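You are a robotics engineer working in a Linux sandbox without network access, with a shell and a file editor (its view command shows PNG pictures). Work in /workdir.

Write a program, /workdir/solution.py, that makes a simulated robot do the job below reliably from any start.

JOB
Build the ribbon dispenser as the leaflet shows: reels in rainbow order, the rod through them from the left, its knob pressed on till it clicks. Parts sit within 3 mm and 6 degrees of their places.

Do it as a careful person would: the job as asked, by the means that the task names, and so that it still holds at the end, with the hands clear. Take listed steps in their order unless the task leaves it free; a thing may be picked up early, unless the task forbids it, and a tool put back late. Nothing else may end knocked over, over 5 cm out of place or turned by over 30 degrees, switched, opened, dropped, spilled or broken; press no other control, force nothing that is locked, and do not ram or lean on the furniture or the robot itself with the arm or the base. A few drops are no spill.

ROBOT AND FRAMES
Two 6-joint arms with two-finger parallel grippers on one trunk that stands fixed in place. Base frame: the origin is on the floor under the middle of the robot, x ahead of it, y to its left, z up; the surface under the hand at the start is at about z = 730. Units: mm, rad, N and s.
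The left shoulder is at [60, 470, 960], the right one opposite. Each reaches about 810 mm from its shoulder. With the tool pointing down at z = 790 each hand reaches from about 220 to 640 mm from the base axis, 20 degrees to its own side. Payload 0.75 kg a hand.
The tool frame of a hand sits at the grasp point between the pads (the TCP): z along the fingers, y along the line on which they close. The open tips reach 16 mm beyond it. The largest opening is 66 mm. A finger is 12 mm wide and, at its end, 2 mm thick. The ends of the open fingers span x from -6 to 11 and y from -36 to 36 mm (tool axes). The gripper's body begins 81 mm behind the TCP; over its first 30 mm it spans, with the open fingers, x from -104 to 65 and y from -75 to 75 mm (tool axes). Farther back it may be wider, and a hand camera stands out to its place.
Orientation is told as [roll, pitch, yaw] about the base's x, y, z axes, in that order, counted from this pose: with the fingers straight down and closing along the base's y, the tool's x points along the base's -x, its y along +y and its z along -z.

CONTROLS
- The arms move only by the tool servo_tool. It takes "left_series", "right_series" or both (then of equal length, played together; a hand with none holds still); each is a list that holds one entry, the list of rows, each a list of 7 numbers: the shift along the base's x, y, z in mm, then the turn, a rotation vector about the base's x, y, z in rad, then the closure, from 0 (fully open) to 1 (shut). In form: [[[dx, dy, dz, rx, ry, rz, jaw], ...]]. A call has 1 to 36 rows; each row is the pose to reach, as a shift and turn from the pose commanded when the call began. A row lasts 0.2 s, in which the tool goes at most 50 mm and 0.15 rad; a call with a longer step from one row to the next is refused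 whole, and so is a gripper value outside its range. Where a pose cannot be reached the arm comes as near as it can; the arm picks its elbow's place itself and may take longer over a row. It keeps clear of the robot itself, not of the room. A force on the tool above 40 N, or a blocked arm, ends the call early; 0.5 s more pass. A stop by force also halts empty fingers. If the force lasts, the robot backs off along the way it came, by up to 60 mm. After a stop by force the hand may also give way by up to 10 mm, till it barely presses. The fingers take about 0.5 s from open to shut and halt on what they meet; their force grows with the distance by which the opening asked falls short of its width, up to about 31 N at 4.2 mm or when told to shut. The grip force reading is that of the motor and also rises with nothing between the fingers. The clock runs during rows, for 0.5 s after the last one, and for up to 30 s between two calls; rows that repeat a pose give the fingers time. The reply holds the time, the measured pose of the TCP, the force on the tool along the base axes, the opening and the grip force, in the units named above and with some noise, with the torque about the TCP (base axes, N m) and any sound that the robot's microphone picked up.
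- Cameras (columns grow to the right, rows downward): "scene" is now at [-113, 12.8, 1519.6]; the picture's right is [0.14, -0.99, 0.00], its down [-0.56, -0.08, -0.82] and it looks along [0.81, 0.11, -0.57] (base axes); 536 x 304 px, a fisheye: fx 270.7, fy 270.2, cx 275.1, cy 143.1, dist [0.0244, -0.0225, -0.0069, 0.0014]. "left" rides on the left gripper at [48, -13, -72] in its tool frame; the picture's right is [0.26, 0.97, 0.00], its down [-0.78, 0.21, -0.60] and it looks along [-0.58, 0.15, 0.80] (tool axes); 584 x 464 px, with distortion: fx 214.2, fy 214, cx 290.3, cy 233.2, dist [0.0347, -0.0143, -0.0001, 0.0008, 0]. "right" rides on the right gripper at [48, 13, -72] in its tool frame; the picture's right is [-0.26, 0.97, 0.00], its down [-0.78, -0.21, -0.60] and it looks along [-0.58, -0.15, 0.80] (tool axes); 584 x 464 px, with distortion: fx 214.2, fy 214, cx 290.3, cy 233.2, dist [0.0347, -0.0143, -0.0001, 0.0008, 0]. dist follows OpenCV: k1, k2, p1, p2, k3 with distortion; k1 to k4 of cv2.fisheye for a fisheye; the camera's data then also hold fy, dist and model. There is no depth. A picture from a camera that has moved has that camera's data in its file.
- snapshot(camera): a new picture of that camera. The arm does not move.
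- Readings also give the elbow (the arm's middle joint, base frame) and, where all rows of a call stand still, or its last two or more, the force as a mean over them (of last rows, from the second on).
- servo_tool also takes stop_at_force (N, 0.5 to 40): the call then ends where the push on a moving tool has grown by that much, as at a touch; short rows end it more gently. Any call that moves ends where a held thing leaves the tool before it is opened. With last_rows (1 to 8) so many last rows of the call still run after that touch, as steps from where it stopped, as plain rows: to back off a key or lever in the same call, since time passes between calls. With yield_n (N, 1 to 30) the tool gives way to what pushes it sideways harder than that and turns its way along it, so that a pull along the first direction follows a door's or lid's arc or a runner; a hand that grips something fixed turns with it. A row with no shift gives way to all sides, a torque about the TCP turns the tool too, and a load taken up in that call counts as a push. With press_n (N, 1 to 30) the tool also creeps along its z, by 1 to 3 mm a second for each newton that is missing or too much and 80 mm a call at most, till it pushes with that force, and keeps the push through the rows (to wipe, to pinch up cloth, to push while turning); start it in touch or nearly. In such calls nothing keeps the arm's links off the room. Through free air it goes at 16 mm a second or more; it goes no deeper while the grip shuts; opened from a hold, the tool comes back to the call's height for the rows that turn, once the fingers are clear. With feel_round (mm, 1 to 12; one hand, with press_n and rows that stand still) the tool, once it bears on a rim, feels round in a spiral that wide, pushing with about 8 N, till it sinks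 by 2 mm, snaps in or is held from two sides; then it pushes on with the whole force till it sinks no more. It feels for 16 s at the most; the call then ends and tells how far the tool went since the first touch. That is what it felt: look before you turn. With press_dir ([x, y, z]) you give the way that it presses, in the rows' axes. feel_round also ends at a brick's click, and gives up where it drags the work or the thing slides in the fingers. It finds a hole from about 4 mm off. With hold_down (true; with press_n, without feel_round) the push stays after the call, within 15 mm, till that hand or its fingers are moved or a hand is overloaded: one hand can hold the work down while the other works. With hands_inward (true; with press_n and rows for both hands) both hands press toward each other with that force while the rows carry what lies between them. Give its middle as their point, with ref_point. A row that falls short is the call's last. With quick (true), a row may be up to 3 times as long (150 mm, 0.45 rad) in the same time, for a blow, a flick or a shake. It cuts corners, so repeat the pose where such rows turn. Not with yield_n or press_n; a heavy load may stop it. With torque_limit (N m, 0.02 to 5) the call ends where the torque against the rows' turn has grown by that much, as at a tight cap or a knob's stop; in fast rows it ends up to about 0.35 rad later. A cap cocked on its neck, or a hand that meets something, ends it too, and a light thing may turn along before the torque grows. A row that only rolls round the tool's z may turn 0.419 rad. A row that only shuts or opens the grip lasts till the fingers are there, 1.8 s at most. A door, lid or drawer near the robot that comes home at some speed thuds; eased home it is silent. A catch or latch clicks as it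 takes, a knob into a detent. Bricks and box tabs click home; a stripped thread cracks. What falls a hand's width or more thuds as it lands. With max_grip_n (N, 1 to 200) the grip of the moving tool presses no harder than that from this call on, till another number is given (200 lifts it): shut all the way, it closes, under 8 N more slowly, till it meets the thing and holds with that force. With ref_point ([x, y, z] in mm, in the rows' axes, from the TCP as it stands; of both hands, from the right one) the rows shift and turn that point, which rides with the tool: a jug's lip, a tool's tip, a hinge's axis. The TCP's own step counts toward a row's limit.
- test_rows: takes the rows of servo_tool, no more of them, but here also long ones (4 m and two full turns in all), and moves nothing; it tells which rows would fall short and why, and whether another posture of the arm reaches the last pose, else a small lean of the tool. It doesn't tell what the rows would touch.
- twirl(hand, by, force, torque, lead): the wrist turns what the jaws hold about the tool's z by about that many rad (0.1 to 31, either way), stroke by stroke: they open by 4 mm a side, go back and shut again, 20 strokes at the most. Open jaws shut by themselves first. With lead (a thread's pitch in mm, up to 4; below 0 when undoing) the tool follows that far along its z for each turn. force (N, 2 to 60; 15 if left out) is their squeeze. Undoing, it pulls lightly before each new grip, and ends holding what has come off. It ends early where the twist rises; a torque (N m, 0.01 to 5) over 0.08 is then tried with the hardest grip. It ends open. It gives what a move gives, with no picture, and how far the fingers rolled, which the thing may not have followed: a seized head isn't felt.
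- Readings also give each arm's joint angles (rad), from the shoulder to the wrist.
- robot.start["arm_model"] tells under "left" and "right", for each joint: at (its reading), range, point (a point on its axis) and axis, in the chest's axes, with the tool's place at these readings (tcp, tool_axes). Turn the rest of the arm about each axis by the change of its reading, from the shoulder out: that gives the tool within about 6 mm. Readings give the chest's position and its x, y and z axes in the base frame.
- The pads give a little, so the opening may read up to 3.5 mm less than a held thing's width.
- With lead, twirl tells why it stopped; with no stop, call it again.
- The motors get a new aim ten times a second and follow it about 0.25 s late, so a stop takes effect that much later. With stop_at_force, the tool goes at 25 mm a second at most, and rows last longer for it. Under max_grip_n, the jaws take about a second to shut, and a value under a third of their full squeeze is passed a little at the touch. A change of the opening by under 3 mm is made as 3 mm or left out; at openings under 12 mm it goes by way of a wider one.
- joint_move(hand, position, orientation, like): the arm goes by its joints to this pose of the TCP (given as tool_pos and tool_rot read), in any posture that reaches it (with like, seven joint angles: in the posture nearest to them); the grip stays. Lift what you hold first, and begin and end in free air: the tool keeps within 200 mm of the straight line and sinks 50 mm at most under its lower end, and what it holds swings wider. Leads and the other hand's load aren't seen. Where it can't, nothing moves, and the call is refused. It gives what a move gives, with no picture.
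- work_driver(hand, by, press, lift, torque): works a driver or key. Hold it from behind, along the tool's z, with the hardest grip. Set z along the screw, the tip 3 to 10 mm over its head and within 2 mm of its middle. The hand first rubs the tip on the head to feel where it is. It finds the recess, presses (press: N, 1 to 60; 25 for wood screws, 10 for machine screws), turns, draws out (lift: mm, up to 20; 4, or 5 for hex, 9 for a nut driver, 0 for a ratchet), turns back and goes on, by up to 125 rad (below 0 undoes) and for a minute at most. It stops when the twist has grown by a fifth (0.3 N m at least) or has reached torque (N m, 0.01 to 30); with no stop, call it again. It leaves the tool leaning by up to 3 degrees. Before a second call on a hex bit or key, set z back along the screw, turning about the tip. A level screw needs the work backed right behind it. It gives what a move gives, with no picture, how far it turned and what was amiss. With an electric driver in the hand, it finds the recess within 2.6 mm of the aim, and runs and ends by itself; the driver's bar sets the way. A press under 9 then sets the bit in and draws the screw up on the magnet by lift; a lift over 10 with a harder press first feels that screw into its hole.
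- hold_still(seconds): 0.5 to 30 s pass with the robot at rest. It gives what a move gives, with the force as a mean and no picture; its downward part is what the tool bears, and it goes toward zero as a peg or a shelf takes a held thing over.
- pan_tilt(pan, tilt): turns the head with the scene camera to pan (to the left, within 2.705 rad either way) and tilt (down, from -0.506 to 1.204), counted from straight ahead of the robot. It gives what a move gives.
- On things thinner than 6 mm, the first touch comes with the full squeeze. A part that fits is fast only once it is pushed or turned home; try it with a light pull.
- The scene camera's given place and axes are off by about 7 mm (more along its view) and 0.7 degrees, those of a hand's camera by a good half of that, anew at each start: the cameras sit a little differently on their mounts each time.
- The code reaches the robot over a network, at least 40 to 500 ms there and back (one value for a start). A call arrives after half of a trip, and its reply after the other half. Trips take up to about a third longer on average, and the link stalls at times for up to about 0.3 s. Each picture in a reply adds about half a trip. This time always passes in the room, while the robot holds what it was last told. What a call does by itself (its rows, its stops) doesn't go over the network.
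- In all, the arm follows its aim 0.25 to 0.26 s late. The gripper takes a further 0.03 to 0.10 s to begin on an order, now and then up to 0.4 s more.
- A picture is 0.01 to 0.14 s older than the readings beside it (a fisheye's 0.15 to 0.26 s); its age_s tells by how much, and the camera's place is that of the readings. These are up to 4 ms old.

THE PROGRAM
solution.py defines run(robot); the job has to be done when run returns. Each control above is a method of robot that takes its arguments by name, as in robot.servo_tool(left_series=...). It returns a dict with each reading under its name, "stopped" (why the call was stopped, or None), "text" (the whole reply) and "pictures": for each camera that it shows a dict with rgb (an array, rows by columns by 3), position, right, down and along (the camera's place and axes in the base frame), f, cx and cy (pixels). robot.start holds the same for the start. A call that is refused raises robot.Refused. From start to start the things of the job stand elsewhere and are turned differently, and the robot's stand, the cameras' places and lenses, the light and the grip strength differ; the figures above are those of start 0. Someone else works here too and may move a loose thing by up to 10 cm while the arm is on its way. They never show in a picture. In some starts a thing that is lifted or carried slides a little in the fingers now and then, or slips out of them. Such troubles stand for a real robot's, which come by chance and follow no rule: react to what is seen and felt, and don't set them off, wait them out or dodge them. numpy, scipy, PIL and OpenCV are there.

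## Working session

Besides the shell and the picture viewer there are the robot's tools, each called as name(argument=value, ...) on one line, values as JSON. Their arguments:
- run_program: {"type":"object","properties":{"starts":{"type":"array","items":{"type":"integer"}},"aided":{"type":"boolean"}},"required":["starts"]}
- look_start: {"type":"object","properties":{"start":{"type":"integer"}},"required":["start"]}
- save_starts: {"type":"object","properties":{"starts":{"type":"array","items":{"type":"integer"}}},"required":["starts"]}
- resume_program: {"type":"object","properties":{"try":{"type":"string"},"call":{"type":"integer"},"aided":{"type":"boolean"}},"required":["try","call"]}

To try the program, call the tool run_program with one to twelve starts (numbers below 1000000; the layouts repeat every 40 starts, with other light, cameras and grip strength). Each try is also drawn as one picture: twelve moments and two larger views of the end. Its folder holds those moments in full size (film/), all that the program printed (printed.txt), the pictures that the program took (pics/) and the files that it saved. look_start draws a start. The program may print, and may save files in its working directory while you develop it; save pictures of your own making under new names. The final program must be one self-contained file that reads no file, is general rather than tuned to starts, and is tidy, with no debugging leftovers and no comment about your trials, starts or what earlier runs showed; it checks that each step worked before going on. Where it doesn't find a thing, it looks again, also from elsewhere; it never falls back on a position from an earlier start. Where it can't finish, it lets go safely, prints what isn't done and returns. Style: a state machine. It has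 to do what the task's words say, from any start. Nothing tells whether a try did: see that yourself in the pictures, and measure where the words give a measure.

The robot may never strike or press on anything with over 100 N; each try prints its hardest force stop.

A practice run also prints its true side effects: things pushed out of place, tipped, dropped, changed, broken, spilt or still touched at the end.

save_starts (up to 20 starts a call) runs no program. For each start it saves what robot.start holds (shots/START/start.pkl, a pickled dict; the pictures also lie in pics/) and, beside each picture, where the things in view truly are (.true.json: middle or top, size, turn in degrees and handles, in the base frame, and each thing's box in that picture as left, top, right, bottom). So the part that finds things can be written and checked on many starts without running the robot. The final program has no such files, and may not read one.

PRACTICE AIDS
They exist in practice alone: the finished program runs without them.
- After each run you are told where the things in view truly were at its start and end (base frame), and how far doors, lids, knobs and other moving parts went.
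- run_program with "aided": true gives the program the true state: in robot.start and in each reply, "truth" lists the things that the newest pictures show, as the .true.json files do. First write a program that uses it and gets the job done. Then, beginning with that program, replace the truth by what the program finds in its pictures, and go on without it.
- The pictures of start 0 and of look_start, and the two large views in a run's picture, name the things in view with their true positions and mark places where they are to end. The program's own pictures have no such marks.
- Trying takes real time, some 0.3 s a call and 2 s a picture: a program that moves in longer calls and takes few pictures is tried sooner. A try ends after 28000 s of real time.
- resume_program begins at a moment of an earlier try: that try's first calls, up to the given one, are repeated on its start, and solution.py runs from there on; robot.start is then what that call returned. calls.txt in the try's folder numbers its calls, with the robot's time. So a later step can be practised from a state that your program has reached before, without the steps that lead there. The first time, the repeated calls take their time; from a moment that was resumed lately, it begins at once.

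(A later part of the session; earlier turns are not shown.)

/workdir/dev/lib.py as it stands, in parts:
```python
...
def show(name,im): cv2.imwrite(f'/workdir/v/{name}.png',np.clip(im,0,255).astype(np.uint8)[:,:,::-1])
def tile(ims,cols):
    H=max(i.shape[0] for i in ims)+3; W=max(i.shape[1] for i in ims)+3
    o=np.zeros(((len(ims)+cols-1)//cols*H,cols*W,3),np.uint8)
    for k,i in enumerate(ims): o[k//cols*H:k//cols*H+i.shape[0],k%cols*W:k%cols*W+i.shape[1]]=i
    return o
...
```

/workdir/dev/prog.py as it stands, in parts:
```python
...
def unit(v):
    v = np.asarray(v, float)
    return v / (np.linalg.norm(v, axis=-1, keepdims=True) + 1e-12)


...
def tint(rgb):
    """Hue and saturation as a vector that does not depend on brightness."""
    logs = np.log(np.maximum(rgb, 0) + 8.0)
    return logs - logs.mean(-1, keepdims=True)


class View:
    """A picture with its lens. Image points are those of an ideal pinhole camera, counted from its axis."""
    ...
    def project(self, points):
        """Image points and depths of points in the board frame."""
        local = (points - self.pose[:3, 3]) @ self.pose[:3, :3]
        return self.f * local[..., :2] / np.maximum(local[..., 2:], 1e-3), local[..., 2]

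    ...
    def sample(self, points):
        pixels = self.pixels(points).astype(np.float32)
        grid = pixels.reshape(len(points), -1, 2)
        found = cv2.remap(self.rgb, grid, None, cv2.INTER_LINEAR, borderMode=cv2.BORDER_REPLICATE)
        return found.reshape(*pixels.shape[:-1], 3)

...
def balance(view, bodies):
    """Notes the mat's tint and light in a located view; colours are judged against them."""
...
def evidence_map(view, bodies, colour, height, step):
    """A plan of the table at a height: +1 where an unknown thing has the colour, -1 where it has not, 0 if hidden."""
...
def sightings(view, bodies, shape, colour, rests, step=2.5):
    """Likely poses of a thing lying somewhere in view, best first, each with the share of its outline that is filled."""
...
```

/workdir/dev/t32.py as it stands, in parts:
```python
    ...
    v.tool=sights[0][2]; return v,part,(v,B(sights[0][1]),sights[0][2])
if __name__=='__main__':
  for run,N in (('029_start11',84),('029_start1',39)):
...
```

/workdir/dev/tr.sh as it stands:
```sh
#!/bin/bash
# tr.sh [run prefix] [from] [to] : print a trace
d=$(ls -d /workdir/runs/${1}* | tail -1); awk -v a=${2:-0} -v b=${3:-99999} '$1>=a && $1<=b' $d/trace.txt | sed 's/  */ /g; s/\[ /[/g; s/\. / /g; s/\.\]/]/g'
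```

```bash
cd /workdir/dev; cat harness.py; cat tq.sh; cat sm.py; cat ov.py; cat lib.py; cat ed.py
```

```text
"""dev wrapper: logs calls, traces fits, checkpoints"""
import sys, os, pickle, time, shutil, traceback, glob, copy
import numpy as np
import prog as P
np.set_printoptions(precision=1,suppress=True,linewidth=200)
D=np.array([1,1,1,57.3,57.3,57.3])
class Link:
    def __init__(s,robot,n=0): s.r=robot; s.start=robot.start; s.Refused=robot.Refused; s.n=n; s.log=[]; s.t=0
    def __getattr__(s,name):
        if name.startswith('__'): raise AttributeError
        def f(**k):
            r=getattr(s.r,name)(**k); s.n+=1; s.t=r.get('t',s.t)
            s.log.append((s.n,name,k,{a:b for a,b in r.items() if a!='pictures'}))
            if r.get('stopped'): say('STOPPED',r['stopped'])
            snd=[l for l in r['text'].split('\n') if 'sound' in l or 'heard' in l or 'click' in l or 'thud' in l]
            if snd: say('SOUND',snd)
            return r
        return f
    def __reduce__(s): return (int,())
L=None; TR=open('trace.txt','w'); FITS=[]
def say(*a): print('%3d %4.0f'%(L.n,L.t),*a,file=TR,flush=True)
P.say=say
def wrap(cls,name,after):
    f=getattr(cls,name)
    def g(*a,**k):
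        r=f(*a,**k); after(r,*a,**k); return r
    setattr(cls,name,g)
def small(v):
    v=copy.copy(v); v.rgb=v.rgb.astype(np.uint8); v.arm=v.arm and v.arm.name; v.fingers=None; return v
def names(bodies):
    N={id(getattr(P,n)):n for n in('BOARD','BASE','CHEEK','ROD','KNOB','RAIL')}; N.update({id(s):'REELS["%s"]'%c for c,s in P.REELS.items()}); N.update({id(s):'FINGERS[%d]'%c for c,s in P.FINGERS.items()})
    return [(N.get(id(s)),f.copy()) for s,f in bodies]
def install():
    fc=P.fit_camera; last=[]
    def fit_camera(view,*a,**k): r=fc(view,*a,**k); last.append((r,view.pose)); return r
    P.fit_camera=fit_camera
    loc=P.locate
    def locate(view,bodies,prior,cov):
        t=time.time(); last.clear(); ok=loc(view,bodies,prior,cov); view.n=L.n
        i=[p is view.pose for _,p in last]; i=i.index(True) if True in i else 0; d=P.difference(view.pose,prior)
        say('  cam' if ok and i==0 else '  CAM locate'+(' ok' if ok else ' FAILED'),'%.2f'%last[i][0][1],'%d/%d'%(i,len(last)),d*D,'s%.0f'%(d@np.linalg.solve(cov+6*view.covariance+P.spread(.7,.3),d)),'%.1fs'%(time.time()-t))
        os.makedirs('views',exist_ok=True); pickle.dump((small(view),names(bodies),prior,cov),open('views/%03d.pkl'%L.n,'wb')); return ok
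    P.locate=locate
    wrap(P.Aim,'go',lambda r,a,*f: say('    aim short %.1f beside %.1f'%r,'trim',a.trim*D))
    fb=P.fit_body
    def fit_body(shape,sights,prior,cov,reaches,start=None):
        r=fb(shape,sights,prior,cov,reaches,start); nm=names([(shape,prior)])[0][0]
        say('    fit',nm,'%.0f %.2f'%r[2:],P.difference(r[0],prior)*D,'sd',np.sqrt(np.diag(r[1]))*D)
        FITS.append((L.n,nm,[(getattr(v,'n',0),names(b),c) for v,b,c in sights],prior,cov,reaches,r)); return r
    P.fit_body=fit_body
    wrap(P.Bench,'coloured',lambda r,*a: say('      colour %.2f'%r))
    wrap(P.Arm,'follow',lambda r,a,path,*x,**k: say('  move',a.name[0],len(path),'at',a.tool()[:3,3],'err',P.difference(a.tool(),a.tool(path[-1]))*D,'F',np.array(L.log[-1][3][a.name+'_force']).round().astype(int)))
    wrap(P.Arm,'press',lambda r,a,pt,*st: say('  press',a.name[0],'err',P.difference(a.tool()@(a.held.grip if a.held else np.eye(4)),st[-1][0]@(a.held.grip if a.held else np.eye(4)))*D,'want',st[-1][1],'F',np.array(L.log[-1][3][a.name+'_force']).round().astype(int)))
    def stiff(r,a,*x,**k):
        r=L.log[-1][3]
        if not a.in_step: return
        T=a.commanded_pose(a.angles); J=np.array([P.difference(a.commanded_pose(a.angles+1e-5*e),T)/1e-5 for e in np.eye(6)]).T; J[:3]/=1000
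        open('stiff.txt','a').write(' '.join(map(str,np.r_[(a.command-a.angles-a.friction.lead(a.linkage.forward(a.angles)[1],np.zeros(6)))*1000,J.T@np.r_[r[a.name+'_force'],r[a.name+'_ft_torque']]]))+'\n')
    wrap(P.Arm,'press',stiff); wrap(P.Arm,'follow',stiff)
    wrap(P.Arm,'set_opening',lambda r,a,o: say('  jaw',a.name[0],o,a.width))
    pc=P.plan_carry
    def plan_carry(*a,**k):
        t=time.time(); p=pc(*a,**k)
        if p.arm: say('plan',p.arm.name,'%.1f'%p.cost,'take',np.round((p.start@p.grasp.pose)[:3,2]*10),'cam',np.round((p.start@p.grasp.pose)[:3,0]*10),'leave',np.round((p.end@p.grasp.pose)[:3,2]*10),'cam',np.round((p.end@p.grasp.pose)[:3,0]*10),p.end[:3,3],'tcp',p.grasp.pose[:3,3],'%.1fs'%(time.time()-t))
        return p
    P.plan_carry=plan_carry
    st=P.Job.step
    def step(job,state):
        say('STATE',state.__name__,getattr(job.part,'name',''))
        os.makedirs('ck',exist_ok=True); pickle.dump((job,state.__name__,L.n),open('ck/%03d_%s.pkl'%(L.n,state.__name__),'wb'))
        return st(job,state)
    P.Job.step=step
    def pr(*a): say('PRINT',*a); print(*a)
    P.print=pr
    P.Shape.__reduce__=lambda s:(shape_named,(names([(s,np.eye(4))])[0][0],))
    P.Kind.__reduce__=lambda s:(shape_named,([n for n in dir(P) if getattr(P,n) is s][0],))
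def shape_named(n): return eval(n,vars(P))
class U(pickle.Unpickler):
    def find_class(s,m,n):
        try: return super().find_class(m,n)
        except AttributeError: return dict
def run(robot,resume=None,hook=None):
    global L
    L=Link(robot); install(); shutil.copy(P.__file__,'prog.py.txt'); t=time.time()
    try:
        if resume:
            job,state,L.n=U(open(glob.glob('/workdir/runs/'+resume)[0],'rb')).load()
            new=job.leaflet()
            for a,b in zip(job.tasks,new):
                b.done=a.done
                if job.task is a: job.task=b
            job.tasks=new
            if not hasattr(job,'inspected'): job.inspected=True
            job.robot=job.bench.robot=L
            for a in job.bench.arms: a.robot=L; a.__dict__.setdefault('heard','')
            job.__dict__.setdefault('homes',{})
            state=getattr(job,state,None)
        else: job=P.Job(L); state=None
        if hook: state=hook(job,state) or state
        P.MOST_SETBACKS=int(getattr(job,'most',P.MOST_SETBACKS))
        job.run(state)
    finally:
        say('END real %.0f s'%(time.time()-t)); pickle.dump(L.log,open('log.pkl','wb')); pickle.dump(FITS,open('fits.pkl','wb'))
#!/bin/bash
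# compact trace: of a run of fits at one call only the best is shown
/workdir/dev/tr.sh $1 $2 $3 | grep -v -e colour -e ' plan ' | sed 's/ sd \[.*//' | awk '{ if ($3=="fit") { k=$1" "$4; if (k!=pk) { if (best!="") print best" x"n; best=""; bs=-1; n=0; pk=k } n++; if ($5+0>bs) {bs=$5+0; best=$0} } else { if (best!="") print best" x"n; best=""; pk=""; print } } END { if (best!="") print best" x"n }' | cut -d' ' -f2- | sed -e 's/^\([0-9]*\) [0-9]* /\1 /' | cut -c1-130
# sm.py runprefix : short summary of each try
import sys,glob,re
for d in sorted(glob.glob('/workdir/runs/'+sys.argv[1]+'*')):
    T=open(d+'/trace.txt').read().split('\n'); out=[]; st=None; n=0; aims=0; force=None
    for l in T:
        w=l.split()
        if len(w)<3: continue
        if w[2]=='STATE':
            if st in('push_rod','set_knob','fit_rail'): out.append(f'{st}:{aims}')
            if st=='press_knob': out.append(f'F{force}')
            st=w[3]; aims=0
            if st in('set_down','recover','find','withdraw','turn_head'): out.append(f'[{w[0]} {st} {" ".join(w[4:])}]')
        elif w[2]=='aim': aims+=1
        elif w[2]=='force': force=w[3]
        elif w[2] in('PRINT','STOPPED'): out.append(f'<{w[0]} '+' '.join(w[3:])[:70]+'>')
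        elif w[2]=='SOUND': out.append(f'({w[0]} '+' '.join(w[3:])[:40]+')')
        elif w[2]=='CAM' and 'FAILED' in l and 'locate' in l: out.append(f'!{w[0]}')
        elif w[2]=='END': out.append(f'real {w[4]}')
    print(d.split('/')[-1],*out)
# ov.py run out scale cols half  n[:x,y,z] ...   crops of logged views with the last fit of each drawn
from lib import *
sys.path.insert(0,'/workdir/dev'); import prog
run=sorted(glob.glob(f'/workdir/runs/{sys.argv[1]}*'))[-1]; s=float(sys.argv[3]); cols=int(sys.argv[4]); half=int(sys.argv[5]); ims=[]
F=pickle.load(open(run+'/fits.pkl','rb'))
def B(b): return [(eval(n),f) for n,f in b]
for a in sys.argv[6:]:
    raw=a.endswith('r'); a=a.rstrip('r'); n=int(a.split(':')[0]); v,b,prior,cov=pickle.load(open(f'{run}/views/{n:03d}.pkl','rb')); v.rgb=v.rgb.astype(np.float32)
    fs=[f for f in F if any(x[0]==n for x in f[2])]; sets=[]; c=None
    if fs:
        f=max(fs,key=lambda f:f[6][2]); _,bb,car=[x for x in f[2] if x[0]==n][0]; fr=car@f[6][0]; c=fr[:3,3]; b=[(f[1],fr)]+bb
        sets=[edge_traces(v,[0],B(b),2,2.0),edge_traces(v,[1,2],B(b),2,3.0)]
    else: sets=[edge_traces(v,[0,1],B(b),2),grid_traces(v,B(b),2)]
    if ':' in a: c=[float(x) for x in a.split(':')[1].split(',')]
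    im=overlay(v,[] if raw else sets,around(v,c,half) if half and c is not None else None,s,.75); cv2.putText(im,str(n),(3,14),0,.5,(0,255,255)); ims.append(im)
show(sys.argv[2],tile(ims,cols))
import glob, pickle, json, time, sys, os
for _f in sorted(glob.glob('/workdir/src/[a-y]_*.py')): exec(compile(open(_f).read(),_f,'exec'))
np.set_printoptions(precision=2,suppress=True,linewidth=170)
def pics(run):
    L=pickle.load(open(glob.glob(f'/workdir/runs/{run}*/log.pkl')[0],'rb')); out=[]; last=None
    for n,k,r in L:
        if 'left_tool_pos' in r: last=r
        for c,p in (r.get('pictures') or {}).items(): out.append((c,p,last,r))
    return out
def show(name,im): cv2.imwrite(f'/workdir/v/{name}.png',np.clip(im,0,255).astype(np.uint8)[:,:,::-1])
def tile(ims,cols):
    H=max(i.shape[0] for i in ims)+3; W=max(i.shape[1] for i in ims)+3
    o=np.zeros(((len(ims)+cols-1)//cols*H,cols*W,3),np.uint8)
    for k,i in enumerate(ims): o[k//cols*H:k//cols*H+i.shape[0],k%cols*W:k%cols*W+i.shape[1]]=i
    return o
def overlay(view,sets,box=None,s=2,g=0.7,flip=True):
    im=(255*(view.rgb/255)**g).astype(np.uint8); H,W=im.shape[:2]
    if flip: im=im[::-1,::-1]
    x0,y0,x1,y1=box or (0,0,W,H)
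    im=cv2.copyMakeBorder(np.ascontiguousarray(im),400,400,400,400,0)
    im=cv2.resize(im[400+y0:400+y1,400+x0:400+x1],None,fx=s,fy=s,interpolation=cv2.INTER_CUBIC)
    for t in sets:
        if not len(t.points): continue
        gap,w=t.match(view,t.points,1.0); px=view.pixels(view.project(t.points)[0])
        if flip: px=[W-1,H-1]-px
        for p,gp,ww in zip((px-[x0,y0]+.5)*s-.5,gap,w):
            c=(0,255,0) if abs(gp)<.5 and ww>.03 else (255,255,0) if abs(gp)<1.2 and ww>.01 else (255,0,0)
            cv2.circle(im,(int(p[0]*8),int(p[1]*8)),8,c,-1,cv2.LINE_AA,3)
    return im
def around(view,point,r):
    p=[583,463]-view.pixels(view.project(np.array([point],float))[0])[0]; x,y=int(p[0]),int(p[1]); return (x-r,y-r,x+r,y+r)
def kit(rail=None):
    b=[(BOARD,pose()),(BASE,pose())]+[(CHEEK,pose((x,y,0))) for x,y in CHEEK_STANDS]+[(ROD,pose(ROD_STAND)),(KNOB,pose(KNOB_STAND))]
    b+=[(REELS[c],pose((x,y,27))) for c,(x,y) in zip(['yellow','blue','orange','green','red','purple'],REEL_STANDS)]
    if rail is not None: b.append((RAIL,pose((rail[0],rail[1],5),turn([0,0,np.radians(rail[2]+90)]))))
    return b
NC={'left':np.array([[0.256,-0.7758,-0.5767,48.15],[0.9667,0.2055,0.1527,-13.05],[0,-0.5965,0.8026,-72.12],[0,0,0,1]]),
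'right':np.array([[-0.256,-0.7758,-0.5767,48.86],[0.9667,-0.2055,-0.1527,12.43],[0,-0.5965,0.8026,-72.22],[0,0,0,1]])}
for _h in NC: _u,_s,_v=np.linalg.svd(NC[_h][:3,:3]); NC[_h][:3,:3]=_u@_v
def fingers(tool,w): return [(FINGERS[s],tool@pose((0,s*w/2,0))) for s in SIGNS]
def truth(s):
    T={}
    for f in glob.glob(f'/workdir/shots/{s}/pics/*.true.json'):
        for t in json.load(open(f))['things']: T[(t['name'],tuple(t['centre']))]=t
    return list(T.values())
def origin(s): return np.array([t['centre'] for t in truth(s) if t['name']=='ribbon project board'][0])+[30,-20,-5]
class Fake:
    def __init__(s,n): s.start=pickle.load(open(f'/workdir/shots/{n}/start.pkl','rb'))
    def snapshot(s,camera): return s.start
def sub(p,a,b):
    p='/workdir/src/'+p.replace('.py','')+'.py' if '/' not in p else p
    s=open(p).read(); assert s.count(a)==1,(p,s.count(a),a); open(p,'w').write(s.replace(a,b))
def span(p,a,b,new):
    p='/workdir/src/'+p.replace('.py','')+'.py' if '/' not in p else p
    s=open(p).read(); i=s.index(a); j=s.index(b,i+1) if b else len(s); open(p,'w').write(s[:i]+new+s[j:])
```

```bash
cd /workdir; python3 dev/sm.py 034 | cut -c1-900; grep -n "STATE" runs/034_start25/trace.txt | tail -50 | head -30
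```

```text
034_start10 [38 set_down cheek] <172 the green reel has not gone into its pocket> [172 recover green reel] [173 withdraw green reel] push_rod:15 set_knob:2 <289 stopped in row 7 (right hand): the arm was blocked; the commanded pose> <290 stopped in row 8 (right hand): the arm was blocked; the commanded pose> <291 stopped in row 7 (right hand): the arm was blocked; the commanded pose> <292 stopped in row 8 (left hand): the arm was blocked (hand on something o> <293 stopped in row 7 (left hand): the arm was blocked (hand on something o> (293 ['heard: snap']) F41 <321 the rod is not seen to sit as it should> <321 no grasp is found for the tie rail> [321 recover tie rail] [322 find tie rail] fit_rail:3 <359 the rod is not seen to sit as it should> <361 the dispenser is built> real 1055
034_start12 [40 set_down cheek] push_rod:17 set_knob:2 (284 ['heard: snap']) F21 fit_rail:3 <345 the dispenser is built> real 829
034_start13 [41 set_down cheek] [84 set_down cheek] push_rod:17 set_knob:4 (313 ['heard: snap']) F16 <334 the tie rail is not where it was> [334 recover tie rail] [335 find tie rail] fit_rail:2 <365 the dispenser is built> real 887
034_start18 [40 set_down cheek] <63 the cheek has slid in the fingers> [63 recover cheek] [64 withdraw cheek] <69 the cheek has slid in the fingers> [69 recover cheek] [70 withdraw cheek] <242 the cheek is not seen to sit as it should> [242 find cheek] <247 no grasp is found for the cheek> [247 recover cheek] [248 find cheek] <250 no grasp is found for the cheek> [250 recover cheek] [251 find cheek] <253 no grasp is found for the cheek> [253 recover cheek] [254 find cheek] <256 no grasp is found for the cheek> [256 recover cheek] [257 find cheek] <259 no grasp is found for the cheek> [259 recover cheek] [260 find cheek] <262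 no grasp is found for the cheek> [262 recover cheek] [263 find cheek] <265 no grasp is found for the cheek> [265 recover cheek] [266 find cheek] <268 no grasp is found for the cheek> [268 recover cheek] <271 not done: cheek, rod, knob, tie rail> real 768
034_start20 !20 [39 set_down cheek] <41 the cheek has slid in the fingers> [41 recover cheek] [42 withdraw cheek] [44 set_down cheek] [55 find cheek] [92 set_down cheek] <141 the red reel has not gone into its pocket> [141 recover red reel] [142 withdraw red reel] <168 the orange reel has slid in the fingers> [168 recover orange reel] [169 withdraw orange reel] <178 the orange reel has not gone into its pocket> [178 recover orange reel] [179 withdraw orange reel] push_rod:20 set_knob:5 <350 stopped in row 7 (right hand): the arm was blocked (hand on something > (350 ['heard: snap']) F25 <378 the rod is not seen to sit as it should> fit_rail:3 <415 the rod is not seen to sit as it should> <415 the tie rail is not seen to sit as it should> [415 find tie rail] <423 the tie rail is not where it was> [423 recover tie rail] [424 find tie rail] <429 the tie rail is not where it was> [429 recove
034_start23 [39 set_down cheek] push_rod:20 set_knob:4 (284 ['heard: snap']) F16 fit_rail:6 <342 the green reel is not seen to sit as it should> <344 the dispenser is built> real 845
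034_start25 [38 set_down cheek] <131 the orange reel has not gone into its pocket> [131 recover orange reel] [132 withdraw orange reel] push_rod:17 set_knob:2 (293 ['heard: snap']) F11 <320 the tie rail is not where it was> [320 recover tie rail] [321 find tie rail] <327 the tie rail is not between the fingers> [327 recover tie rail] [330 find tie rail] <348 the rail has not gone onto both pegs> fit_rail:2 [348 recover tie rail] [349 withdraw tie rail] <365 the rail has not gone onto both pegs> fit_rail:6 [365 recover tie rail] [366 withdraw tie rail] <381 the rail has not gone onto both pegs> fit_rail:6 [381 recover tie rail] [382 withdraw tie rail] <393 the rail has not gone onto both pegs> fit_rail:2 [393 recover tie rail] [394 withdraw tie rail] <408 the rail has not gone onto both pegs> fit_rail:6 [408 recover tie rail] [409 withdraw tie rail] <423 the rail has not gone onto both pe
034_start27 [39 set_down cheek] [81 set_down cheek] push_rod:16 set_knob:5 <294 stopped in row 8 (left hand): the arm was blocked (hand on something o> (294 ['heard: snap']) F29 fit_rail:5 <348 the dispenser is built> real 851
034_start30 [39 set_down cheek] [86 set_down cheek] push_rod:26 set_knob:5 (321 ['heard: snap']) F11 fit_rail:2 <378 the dispenser is built> real 930
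034_start34 push_rod:32 <261 the knob is not where it was> [261 recover knob] [262 find knob] <366 the knob does not go in> set_knob:36 [366 recover knob] [368 withdraw knob] <376 the rod's head is not where it was> [376 recover knob] [377 withdraw knob] <385 the rod's head is not where it was> [385 recover knob] [386 withdraw knob] <394 the rod's head is not where it was> [394 recover knob] [395 withdraw knob] <403 the rod's head is not where it was> [403 recover knob] [404 withdraw knob] <412 the rod's head is not where it was> [412 recover knob] [413 withdraw knob] <419 the knob has slid in the fingers> [419 recover knob] [420 withdraw knob] <426 the rod's head is not where it was> [426 recover knob] [427 withdraw knob] <435 the rod's head is not where it was> [435 recover knob] [436 withdraw knob] <444 the rod's head is not where it was> [444 recover knob] [445 withdraw knob] [447 se
034_start38 <31 no grasp is found for the cheek> [31 recover cheek] [32 find cheek] <34 no grasp is found for the cheek> [34 recover cheek] [35 find cheek] <37 no grasp is found for the cheek> [37 recover cheek] [38 find cheek] <40 no grasp is found for the cheek> [40 recover cheek] [41 find cheek] <43 no grasp is found for the cheek> [43 recover cheek] [44 find cheek] <46 no grasp is found for the cheek> [46 recover cheek] [47 find cheek] <49 no grasp is found for the cheek> [49 recover cheek] [50 find cheek] <52 no grasp is found for the cheek> [52 recover cheek] [53 find cheek] <55 no grasp is found for the cheek> [55 recover cheek] [56 find cheek] <58 no grasp is found for the cheek> [58 recover cheek] [59 find cheek] <61 no grasp is found for the cheek> [61 recover cheek] <64 not done: cheek, cheek, red reel, orange reel, yellow reel, green reel> real 133
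034_start8 push_rod:14 set_knob:2 (267 ['heard: snap']) F16 <313 the rail has not gone onto both pegs> fit_rail:6 [313 recover tie rail] [314 withdraw tie rail] fit_rail:2 <342 the dispenser is built> real 915
830:323  712 STATE take tie rail
839:327  721 STATE recover tie rail
842:330  726 STATE find tie rail
848:332  731 STATE prepare tie rail
850:332  731 STATE take tie rail
863:339  745 STATE review_grip tie rail
902:340  745 STATE fit_rail tie rail
1014:348  763 STATE recover tie rail
1015:349  767 STATE withdraw tie rail
1017:350  771 STATE review_grip tie rail
1056:351  771 STATE fit_rail tie rail
1194:365  796 STATE recover tie rail
1195:366  800 STATE withdraw tie rail
1197:367  803 STATE review_grip tie rail
1236:368  803 STATE fit_rail tie rail
1372:381  826 STATE recover tie rail
1373:382  830 STATE withdraw tie rail
1375:383  834 STATE review_grip tie rail
1414:384  834 STATE fit_rail tie rail
1542:393  850 STATE recover tie rail
1543:394  854 STATE withdraw tie rail
1545:395  857 STATE review_grip tie rail
1584:396  857 STATE fit_rail tie rail
1719:408  878 STATE recover tie rail
1720:409  882 STATE withdraw tie rail
1722:410  883 STATE review_grip tie rail
1761:411  883 STATE fit_rail tie rail
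1896:423  904 STATE recover tie rail
1897:424  908 STATE withdraw tie rail
1899:425  910 STATE review_grip tie rail
```

```bash
cd /workdir; dev/tq.sh 034_start25 312 352; grep -n "RAIL" runs/034_start25/trace.txt | head -8 | cut -c1-150
```

```text
672 move r 46 at [-119 -358.5 255 ] err [0.1 1.8 0.3 0 -0.1 0.2] F [4 2 0]
682 move l 45 at [-65.2 71.2 103.7] err [0 -0.9 -0.2 -0 0.4 0.3] F [-3 4 1]
682 cam 1.18 0/1 [0 0.4 -0.1 0 -0 -0 ] s0 0.4s
682 fit BASE 731 0.74 [0 -0.1 0 -0.1 -0.1 -0.1] x1
682 fit CHEEK 163 0.75 [0.1 0.3 -0.1 -0 -0 -0.1] x1
682 inspect cheek True [0.4 0.4 -0.2]
682 fit CHEEK 151 0.69 [-0.7 0.5 -0.2 -0.1 0.2 0.4] x1
682 inspect cheek True [-0.4 0.2 0 ]
682 fit REELS["red"] 144 0.65 [0 0.1 -0.1 0 -0 0.1] x1
682 inspect red reel True [-0.1 0.9 -0 ]
682 fit REELS["orange"] 137 0.64 [0.1 0 -0.1 0.1 0 0.1] x1
682 inspect orange reel True [-0 1.1 0 ]
682 fit REELS["yellow"] 102 0.63 [0.1 0.1 -0.1 0.1 -0 0.2] x1
682 inspect yellow reel True [-0.2 -0 -0 ]
682 fit REELS["green"] 97 0.65 [-0 -0.1 -0 -0.1 0 -0.1] x1
682 inspect green reel True [-0.6 0.4 0.3]
682 fit REELS["blue"] 147 0.54 [0.1 -0.3 -0.2 -0.5 0 -0.4] x1
682 inspect blue reel True [-0.2 -0.4 -0.6]
682 fit REELS["purple"] 145 0.66 [0 -0.1 -0.2 0 -0 -0.1] x1
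682 inspect purple reel True [-0.1 -0.2 -0.1]
682 fit ROD 23 0.57 [-0.3 0.3 -0.4 -0.5 0 0.3] x1
682 inspect rod True [-0.3 -0.3 -1 ]
682 fit KNOB 19 0.63 [-0.1 0.1 -0 -0 0 -0.2] x1
682 inspect knob True [1.2 0.2 -1.2]
682 STATE choose knob
682 STATE prepare tie rail
682 STATE take tie rail
695 move l 48 at [-119.9 457.1 254.7] err [0.9 -1.4 0 -0 -0.2 -0.1] F [3 -1 2]
704 move r 38 at [-142.1 -2.9 70 ] err [2.7 -0.1 0.5 0.2 -0.1 -0.1] F [-2 -3 0]
704 cam 1.20 0/1 [0.2 -0.2 0.1 -0 0.1 0 ] s0 0.2s
704 fit RAIL 7 0.03 [-1.3 0.2 -0 -0.1 -0 2 ] x1
704 PRINT the tie rail is not where it was
704 STATE recover tie rail
706 STATE find tie rail
712 move r 26 at [-193.8 57 111.7] err [0.9 -1.6 -0.4 -0.3 0.2 -0 ] F [-2 -6 -1]
712 cam 1.10 0/1 [0.1 -0.4 -0.1 -0 -0 0 ] s0 0.1s
712 fit RAIL 69 0.30 [-0.6 1.5 -1.1 0.2 -0.7 0.5] x2
712 STATE prepare tie rail
712 STATE take tie rail
718 move r 20 at [-152.6 8.6 69.1] err [1 -1.3 0.7 0 -0.1 0.2] F [2 5 -2]
718 cam 1.20 0/1 [-0.1 -0.2 0.1 0 0.1 0 ] s0 0.1s
718 fit RAIL 79 0.37 [-1.2 0.3 0.3 -1.3 -0.5 0 ] x1
721 move r 7 at [-152.4 10.3 20.3] err [0.8 0.3 0.9 -0.1 -0.1 -0.4] F [-2 -4 2]
721 cam 1.14 0/1 [0.1 -0.1 0.3 -0 0.1 0 ] s0 0.2s
721 fit RAIL 56 0.25 [0.4 0.1 0.2 -0.8 -0.9 -0.4] x1
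721 PRINT the tie rail is not between the fingers
721 STATE recover tie rail
724 jaw r 51.6 51.6
726 move r 8 at [-154 11.5 59.9] err [0.3 0.1 -0.4 0 0.1 -0 ] F [1 0 -3]
726 STATE find tie rail
731 move r 18 at [-205.3 60.9 111.1] err [-1.3 0.8 -1 -0.1 0 0.2] F [-3 -6 0]
731 cam 1.14 0/1 [0.1 -0.1 -0.2 0 -0 0 ] s0 0.1s
731 fit RAIL 67 0.30 [-1.4 1.5 -1.8 0.4 1.7 0.5] x2
731 STATE prepare tie rail
731 STATE take tie rail
738 move r 25 at [-154.4 -1.5 68.8] err [0.8 -1 -0.4 0.2 -0.2 0 ] F [2 4 -2]
738 cam 1.21 0/1 [0.4 -0.4 0.3 0 0.1 0 ] s0 0.1s
738 fit RAIL 81 0.39 [-1.2 -0.4 0.3 -0.3 -0.8 0.4] x1
741 move r 7 at [-154 5.4 19.9] err [-0.4 -1.2 -0.3 -0.3 0.1 -0.2] F [-2 -3 1]
741 cam 1.12 0/1 [0.2 -0.1 0.3 0 0.1 0 ] s0 0.1s
741 fit RAIL 74 0.35 [0.1 -0.4 0.3 -1.5 0 -0.7] x1
742 jaw r 0 21.0
742 cam 1.07 0/1 [-0.1 -0 0.2 0 0.1 0 ] s0 0.1s
742 fit RAIL 52 0.31 [-1.1 -0 0.1 -0.4 0.5 -0 ] x1
745 move r 7 at [-154.6 6.9 53.9] err [-0.3 0.8 -1.1 0.2 -0.2 0.1] F [1 -1 -4]
745 STATE review_grip tie rail
745 cam 1.18 0/1 [0.2 -0.1 0.1 0 0.1 0.1] s0 0.2s
745 fit RAIL 61 0.38 [2 1.1 2.6 -1.8 6.3 -1.1] x37
745 STATE fit_rail tie rail
753 move r 26 at [0.3 -34.9 123.9] err [0.5 -1.9 0.5 -0.1 0.1 -0.2] F [1 0 2]
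753 cam 1.21 0/1 [-0.6 0.5 0.2 0 -0.1 -0 ] s1 0.1s
753 fit BASE 118 0.71 [0 0.1 -0 -0 0.1 0 ] x1
753 fit RAIL 72 0.46 [1.5 0.3 -9.2 -1.6 8.6 -0.2] x37
756 move r 3 at [-0.7 -32.1 117.1] err [-0.2 0.4 0.7 0.1 0.1 -0.1] F [0 1 2]
756 cam 1.20 0/1 [-0.4 0.5 -0.2 0 -0.1 -0 ] s1 0.1s
756 fit RAIL 73 0.50 [1.1 0.6 -3.4 -0.4 7.9 -0.5] x21
756 fit CHEEK 20 0.51 [0 0 -0 -0.1 0 0.1] x2
760 move r 4 at [-0.5 -29.4 111.1] err [-0.3 0.4 -0.3 -0.2 -0.2 0.1] F [1 0 2]
760 aim short -0.4 beside 0.5 trim [0.2 -0.2 0 0.1 0.1 0 ]
762 move r 5 at [0.1 -27.9 103.6] err [0.2 2.2 4.3 0.5 -0.2 0.2] F [1 0 6]
762 aim short 4.5 beside 2.2 trim [0.2 -0.2 0 0.1 0.1 0 ]
763 press r err [0.4 0.7 0.4 0.1 -0.1 -0 ] want [-0 -0 -3] F [-3 -3 6]
763 cam 1.17 0/1 [-0.4 0.3 -0 -0 -0.1 -0 ] s0 0.1s
763 fit RAIL 39 0.40 [0.9 -0.2 -0.4 1.4 1 0.2] x37
763 PRINT the rail has not gone onto both pegs
763 STATE recover tie rail
767 STATE withdraw tie rail
771 move r 14 at [0.6 -31.1 121.3] err [0.6 0.6 -0.6 -0.1 -0.2 0.2] F [4 5 -2]
771 STATE review_grip tie rail
771 cam 1.23 0/1 [0 -0.2 0.2 0 -0.1 -0 ] s0 0.1s
771 fit RAIL 70 0.47 [2.1 -0.9 1.4 1.1 1.8 0.4] x37
771 STATE fit_rail tie rail
775 move r 2 at [-0.2 -30.7 122 ] err [-0.1 -0.2 -0.9 -0.3 -0.1 0.1] F [2 1 0]
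30: 30   98     fit RAIL 121 0.87 [ 1.3  1.7 -0.2 -0.5 -0.6  0.3] sd [0.2 0.3 0.9 1.1 1.7 0.1]
32: 30   98     fit RAIL 121 0.87 [ 1.3  1.7 -0.2 -0.5 -0.6  0.3] sd [0.2 0.3 0.9 1.1 1.7 0.1]
34: 30   98     fit RAIL 110 0.60 [1.9 5.4 0.  0.2 2.1 0.2] sd [0.1 0.5 1.  2.  0.4 0.1]
35: 30   98     fit RAIL 111 0.60 [1.9 5.4 0.  0.2 2.1 0.2] sd [0.1 0.5 1.  2.  0.4 0.1]
819:320  704     fit RAIL 7 0.03 [-1.3  0.2 -0.  -0.1 -0.   2. ] sd [0.3 0.5 0.5 1.2 1.4 0.4]
825:323  712     fit RAIL 44 0.52 [-8.1  1.1 -3.5 -0.1 -1.4 -0.8] sd [1.7 4.  3.2 3.7 3.2 1.9]
827:323  712     fit RAIL 69 0.30 [-0.6  1.5 -1.1  0.2 -0.7  0.5] sd [2.2 0.6 1.1 0.8 1.  1.7]
833:325  718     fit RAIL 79 0.37 [-1.2  0.3  0.3 -1.3 -0.5  0. ] sd [0.2 0.7 0.5 0.9 1.5 0.2]
```

```bash
cd /workdir/dev; export OMP_NUM_THREADS=1 OPENBLAS_NUM_THREADS=1; python3 ov.py 034_start25 a 1 3 0 320 323 325 332 334 340; ls ../runs/034_start25; cat ../runs/034_start25/printed.txt | tail -30 | cut -c1-250
```

```text
calls.txt
ck
film
film.png
fits.pkl
log.pkl
pics
printed.txt
prog.py.txt
solution.py
stiff.txt
trace.txt
views
the orange reel has not gone into its pocket
the tie rail is not where it was
the tie rail is not between the fingers
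the rail has not gone onto both pegs
the rail has not gone onto both pegs
the rail has not gone onto both pegs
the rail has not gone onto both pegs
the rail has not gone onto both pegs
the rail has not gone onto both pegs
the rail has not gone onto both pegs
the rail has not gone onto both pegs
the rail has not gone onto both pegs
not done: tie rail
```

View /workdir/v/a.png

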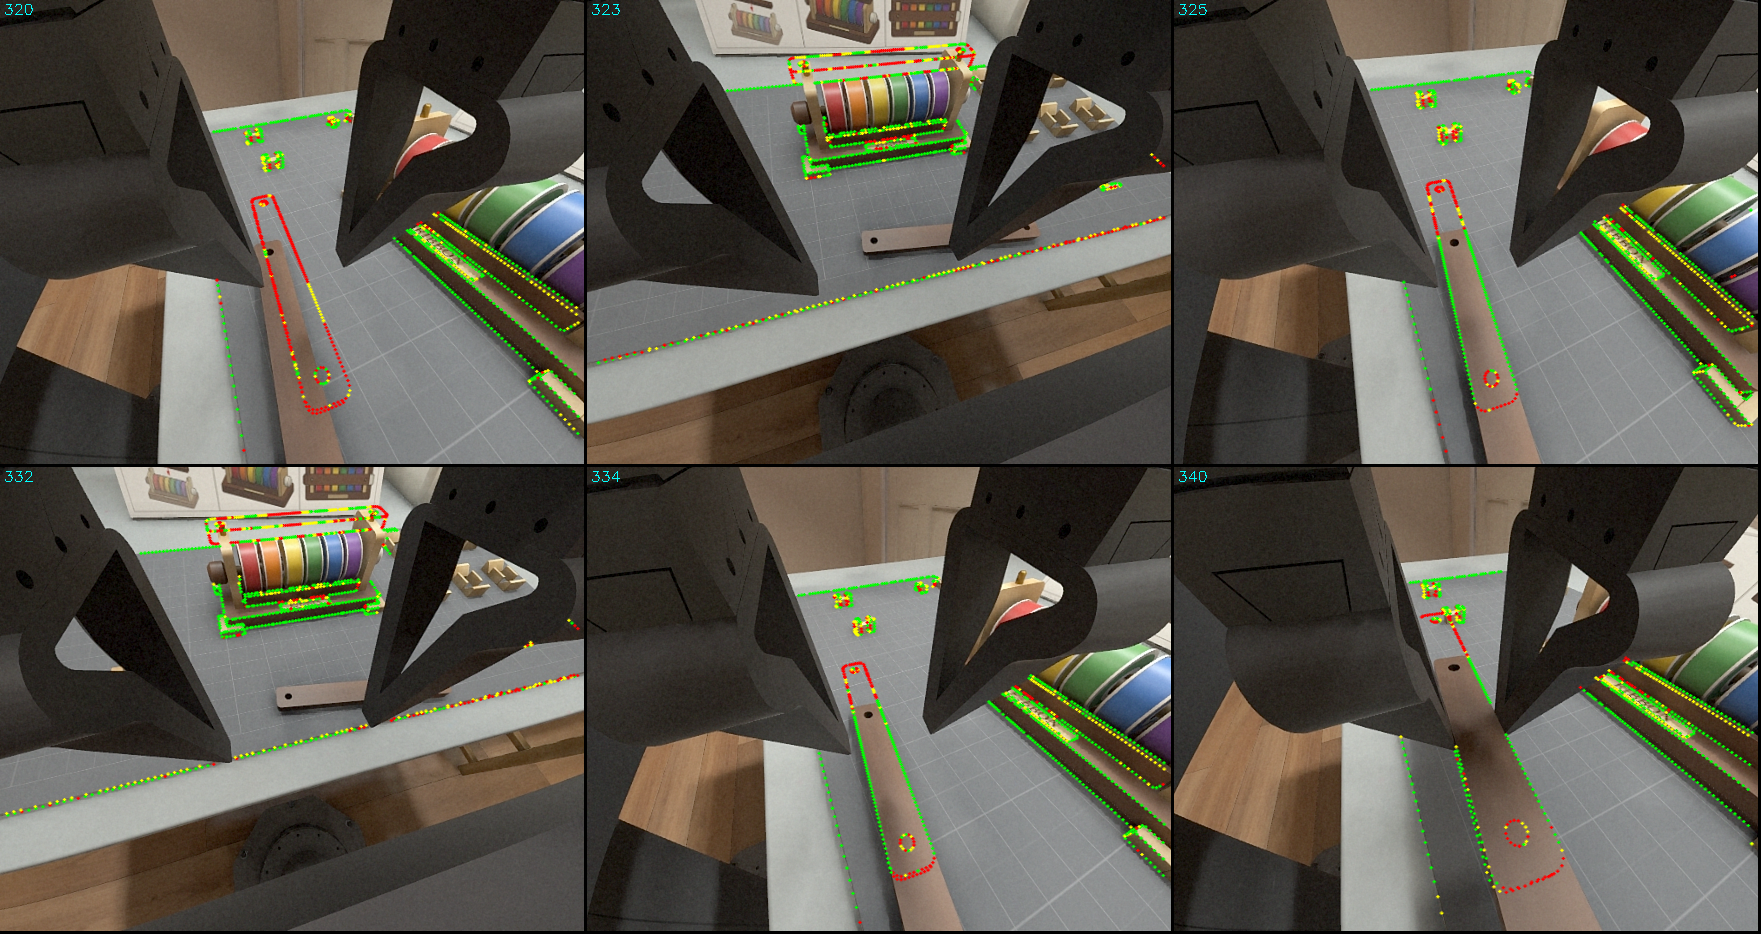

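```bash
cd /workdir/dev; export OMP_NUM_THREADS=1 OPENBLAS_NUM_THREADS=1; cat > t35.py <<'E'
from lib import *
sys.path.insert(0,'/workdir/dev'); import prog
def load(run,n):
    run=sorted(glob.glob(f'/workdir/runs/{run}*'))[-1]
    v,b,prior,cov=pickle.load(open(f'{run}/views/{n:03d}.pkl','rb')); v.rgb=v.rgb.astype(np.float32)
    v2=View.__new__(View); v2.__dict__.update(v.__dict__); b=[(eval(n),f) for n,f in b]; balance(v2,b); return v2,b
if __name__=='__main__':
  ims=[]
  for run,n in (('034_start25',323),('034_start25',332),('034_start20',417),('034_start13',337)):
    try: v,b=load(run,n)
    except Exception as e: print(e); continue
    b=[x for x in b if x[0] is not RAIL]
    ev,c=evidence_map(v,b,'walnut',8.0,2.5)
    ims.append(np.repeat(cv2.resize((ev[::-1,::-1]+1)*127,None,fx=2,fy=2,interpolation=0)[...,None],3,2))
    s=sightings(v,b,RAIL,'walnut',RAIL_KIND.rests)[:6]
    print(run,n,v.neutral,v.light,[(round(f,2),fr[:2,3].round()) for f,fr in s])
    if n==323:
        for p in ((-150,40,10),(-150,0,10),(-150,-20,10),(-150,-110,10)):
            px=v.sample(v.project(np.array([p],float))[0]); h=tint(px)-v.neutral; w=tint(np.array(COLOURS['walnut'],float)); print(px,h,w,(h@unit(w))/np.linalg.norm(w),unit(h)@unit(w))
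  show('a',tile(ims,2))
E
python3 t35.py; dev=1; ./tq.sh 034_start20 400 432
```

```text
034_start25 323 [-0.01  0.    0.01] 94.4541 [(np.float64(0.37), array([-159.,  -24.])), (np.float64(0.37), array([-159.,  -24.])), (np.float64(0.28), array([-156.,  -29.])), (np.float64(0.28), array([-156.,  -29.])), (np.float64(0.2), array([-151.,  -31.])), (np.float64(0.2), array([-151.,  -31.]))]
[[117.34 101.93  94.5 ]] [[ 0.12 -0.03 -0.1 ]] [ 0.31 -0.04 -0.27] [0.38] [1.]
[[112.42  91.48  77.78]] [[ 0.19 -0.02 -0.17]] [ 0.31 -0.04 -0.27] [0.61] [1.]
[[113.59  91.44  77.83]] [[ 0.19 -0.02 -0.17]] [ 0.31 -0.04 -0.27] [0.62] [1.]
[[13.98 13.15 11.14]] [[ 0.07  0.02 -0.08]] [ 0.31 -0.04 -0.27] [0.25] [0.95]
034_start25 332 [-0.01  0.01  0.01] 106.046875 [(np.float64(0.33), array([-159.,  -26.])), (np.float64(0.33), array([-159.,  -26.])), (np.float64(0.22), array([-159.,  -29.])), (np.float64(0.22), array([-159.,  -29.])), (np.float64(0.22), array([-151.,  -31.])), (np.float64(0.22), array([-151.,  -31.]))]
[Errno 2] No such file or directory: '/workdir/runs/034_start20/views/417.pkl'
034_start13 337 [ 0.02 -0.01 -0.01] 118.0 [(np.float64(0.69), array([-131.,  -53.])), (np.float64(0.69), array([-131.,  -53.])), (np.float64(0.62), array([-136.,  -55.])), (np.float64(0.62), array([-136.,  -55.])), (np.float64(0.41), array([-131.,  -53.])), (np.float64(0.41), array([-131.,  -53.]))]
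893 move r 5 at [1 -35.1 99.8] err [0.3 -0.5 -0.4 -0.1 -0.1 -0.2] F [-2 -2 1]
893 aim short -0.5 beside 0.7 trim [-0.2 0.6 0 0.1 0 0 ]
895 press r err [0.3 0.9 -0.1 0.4 -0.2 -0.1] want [-0 -0 -3] F [-7 -4 6]
895 cam 1.12 0/1 [-0.1 -0.2 -0.4 0 -0 -0 ] s0 0.1s
895 fit RAIL 96 0.63 [0 0 0 0.1 0.3 -0.1] x5
895 STATE release tie rail
898 jaw r 38 37.8
901 move r 9 at [1.9 -50.5 144.7] err [-0 1.2 -1.5 0.2 -0.1 -0.4] F [6 3 -1]
901 STATE check tie rail
901 cam 1.15 0/1 [0.1 -0.2 0.2 0 0 0 ] s0 0.1s
901 fit RAIL 135 0.66 [0.9 0 0 0.1 0.3 -0.1] x1
901 inspect tie rail True [0.9 0 0 ]
901 STATE choose tie rail
901 STATE inspect tie rail
909 move r 34 at [-64 -71.3 104.4] err [0.4 -0.1 0.6 0.1 0.1 -0.1] F [1 1 2]
909 cam 1.17 0/1 [0.1 0.2 -0.3 -0 0 -0 ] s0 0.2s
912 move r 12 at [-63.6 14.6 103.5] err [0.7 0.8 -0.3 0.2 -0 0.1] F [-5 -4 0]
912 cam 1.13 0/1 [0.1 0.1 -0.2 0 0 -0 ] s0 0.2s
923 move r 44 at [-220.7 -307.9 254.5] err [-0.4 -0.6 1.1 0.2 -0 0.2] F [2 1 -1]
934 move l 50 at [-102.1 138.6 112 ] err [0.5 0.2 -0.2 0.2 -0 0 ] F [-7 7 0]
934 cam 1.13 0/1 [-0.4 0.8 0.5 -0 -0 0 ] s1 0.2s
934 fit BASE 473 0.66 [-0 -0.1 0.1 -0.1 -0.1 -0.1] x1
934 fit CHEEK 74 0.64 [0.2 -0.2 0 -0.2 0.1 -0.4] x1
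934 inspect cheek True [0.2 -0.5 -0.5]
934 fit CHEEK 74 0.61 [0.2 0.1 -0.1 0.1 -0.2 -0.2] x1
934 inspect cheek True [0.7 0.1 -0 ]
934 fit REELS["red"] 91 0.53 [-0.1 -0 -0.2 0 0 -0.2] x1
934 inspect red reel True [-0.1 0.2 -0.4]
934 fit REELS["orange"] 63 0.49 [0 0.1 -0.2 -0.1 -0 0.1] x1
934 inspect orange reel True [-0.1 0.1 -0.1]
934 fit REELS["yellow"] 53 0.49 [-0 -0.1 -0.3 -0.2 0 -0.2] x1
934 inspect yellow reel True [-0.3 -1.3 -0.8]
934 fit REELS["green"] 48 0.44 [0 -0.1 -0.5 -0.1 0 -0.4] x1
934 inspect green reel True [-0.2 -1 -0.5]
934 fit REELS["blue"] 76 0.50 [0 0.2 -0.2 0.2 0 0.4] x1
934 inspect blue reel True [-0.1 -0 -0.7]
934 fit REELS["purple"] 39 0.47 [-0.2 0.1 -0.3 -0.1 0 0.5] x1
934 inspect purple reel True [-0.6 -0.7 0 ]
934 fit ROD 12 0.27 [0.2 0.9 -0.2 0.5 0 -0.2] x1
934 inspect rod False [-0.4 5.7 -0.8]
934 PRINT the rod is not seen to sit as it should
934 fit KNOB 20 0.65 [-0.1 0.2 -0 -0.2 0 -0.1] x1
934 inspect knob True [-0.1 -0.6 -1.5]
934 fit RAIL 227 0.76 [1.7 -0.1 -1.2 0.1 -0.4 0.4] x1
934 inspect tie rail False [2.7 -0.2 -1.3]
934 PRINT the tie rail is not seen to sit as it should
934 STATE choose tie rail
934 STATE find tie rail
948 move l 53 at [-219.3 513.1 255.2] err [1.1 0.8 0.2 -0.1 -0.3 -0.1] F [4 -1 1]
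958 move r 43 at [-101.1 19.8 70.3] err [-0.8 -0.5 -1.4 -0.3 0.2 -0.4] F [-3 -4 1]
958 cam 1.20 0/1 [0.5 0.1 0.1 -0 0.2 -0 ] s1 0.1s
958 fit RAIL 162 0.81 [4.7 2.1 -0.4 -0.1 -0.6 0.1] x2
958 STATE prepare tie rail
958 STATE take tie rail
968 move r 39 at [6.7 -60.3 138.5] err [0.1 0.1 1.4 -0.1 -0.2 -0.3] F [1 1 3]
968 cam 1.15 0/1 [0 -0.1 0.1 -0 -0 0 ] s0 0.1s
968 fit RAIL 19 0.12 [0.2 -1.4 -0.1 -0.6 -0.3 0.5] x1
968 PRINT the tie rail is not where it was
968 STATE recover tie rail
970 STATE find tie rail
978 move r 35 at [-96.4 21.6 70.8] err [-0.9 -0.8 -0.9 0.1 0.1 -0.3] F [2 1 1]
978 cam 1.18 0/1 [0.5 0.1 -0 -0 0.2 -0 ] s0 0.2s
978 fit RAIL 163 0.81 [1.1 0.3 -0.3 -0 -0.2 0.2] x2
978 STATE prepare tie rail
978 STATE take tie rail
988 move r 39 at [7.6 -59.9 137.6] err [-0 0.2 0.9 0.2 -0.4 0.1] F [1 0 2]
988 cam 1.16 0/1 [0 -0.3 0 -0 -0 0 ] s0 0.1s
988 fit RAIL 17 0.11 [0.7 -1.2 0 0.1 -0 -0.5] x1
988 PRINT the tie rail is not where it was
988 STATE recover tie rail
990 STATE find tie rail
999 move r 37 at [-94.7 23.7 70.8] err [-0.2 0.9 -0.8 0.1 0.2 -0.1] F [0 1 2]
```

View /workdir/v/a.png

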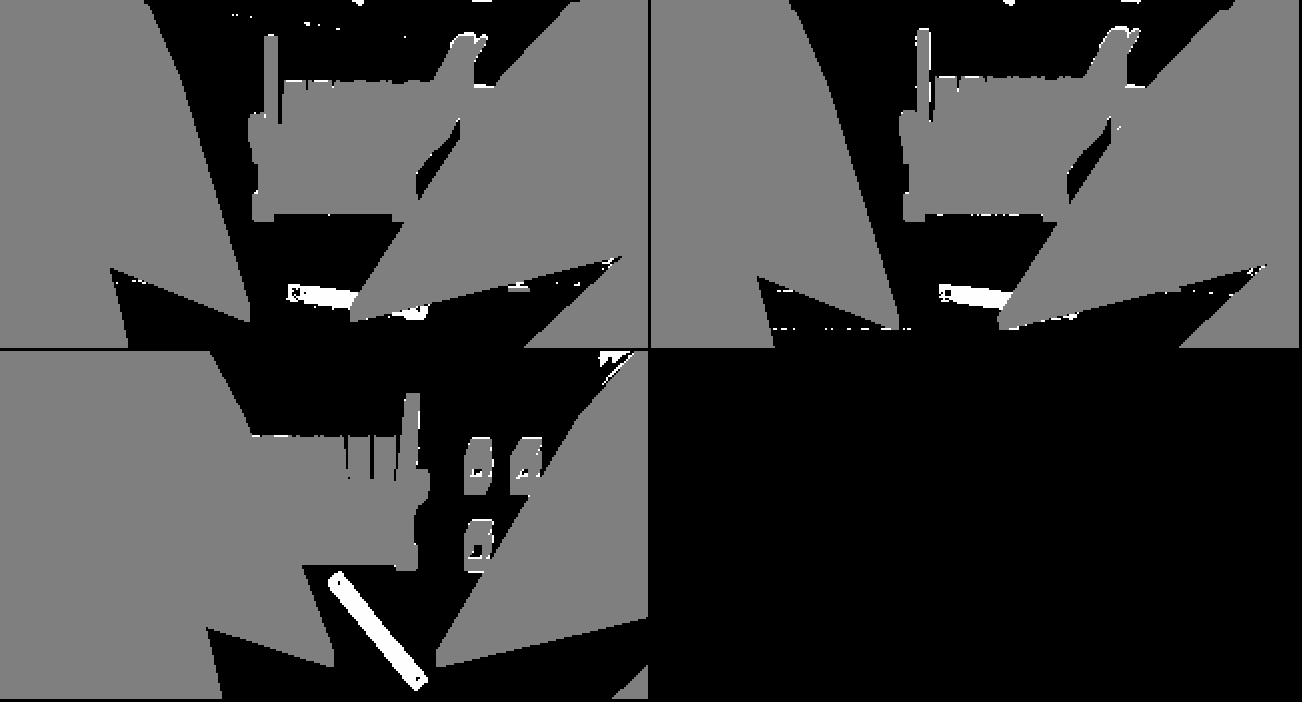

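```bash
cd /workdir/dev; export OMP_NUM_THREADS=1 OPENBLAS_NUM_THREADS=1; ls ../runs/034_start20/views | awk '$1>"400" && $1<"440"' | tr '\n' ' '; python3 ov.py 034_start20 a 2 3 140 404:0,0,70 406:0,0,70 408:0,0,70 415:0,0,70 420:0,0,70 423:0,0,70; grep -h "RAIL" ../runs/034_start20/trace.txt | awk '$1>=404 && $1<=424' | cut -c1-150
```

```text
402.pkl 406.pkl 408.pkl 410.pkl 415.pkl 420.pkl 423.pkl 426.pkl 429.pkl 433.pkl 436.pkl 406  901     fit RAIL 135 0.66 [ 0.9  0.   0.   0.1  0.3 -0.1] sd [0.1 0.2 0.4 0.2 0.7 0.1]
415  934     fit RAIL 227 0.76 [ 1.7 -0.1 -1.2  0.1 -0.4  0.4] sd [0.7 0.2 0.4 0.2 0.4 0.3]
420  958     fit RAIL 162 0.81 [ 4.7  2.1 -0.4 -0.1 -0.6  0.1] sd [1.5 1.2 0.3 0.3 0.4 1.4]
420  958     fit RAIL 161 0.81 [ 6.8  1.9 -1.5  0.3 -0.5  0.3] sd [1.6 1.2 0.3 0.3 0.4 1.5]
423  968     fit RAIL 19 0.12 [ 0.2 -1.4 -0.1 -0.6 -0.3  0.5] sd [0.3 0.4 0.4 0.4 1.2 0.3]Traceback (most recent call last):
  File "/workdir/dev/ov.py", line 8, in <module>
    raw=a.endswith('r'); a=a.rstrip('r'); n=int(a.split(':')[0]); v,b,prior,cov=pickle.load(open(f'{run}/views/{n:03d}.pkl','rb')); v.rgb=v.rgb.astype(np.float32)
                                                                                            ~~~~^^^^^^^^^^^^^^^^^^^^^^^^^^^^^^^^^
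FileNotFoundError: [Errno 2] No such file or directory: '/workdir/runs/034_start20/views/404.pkl'
```

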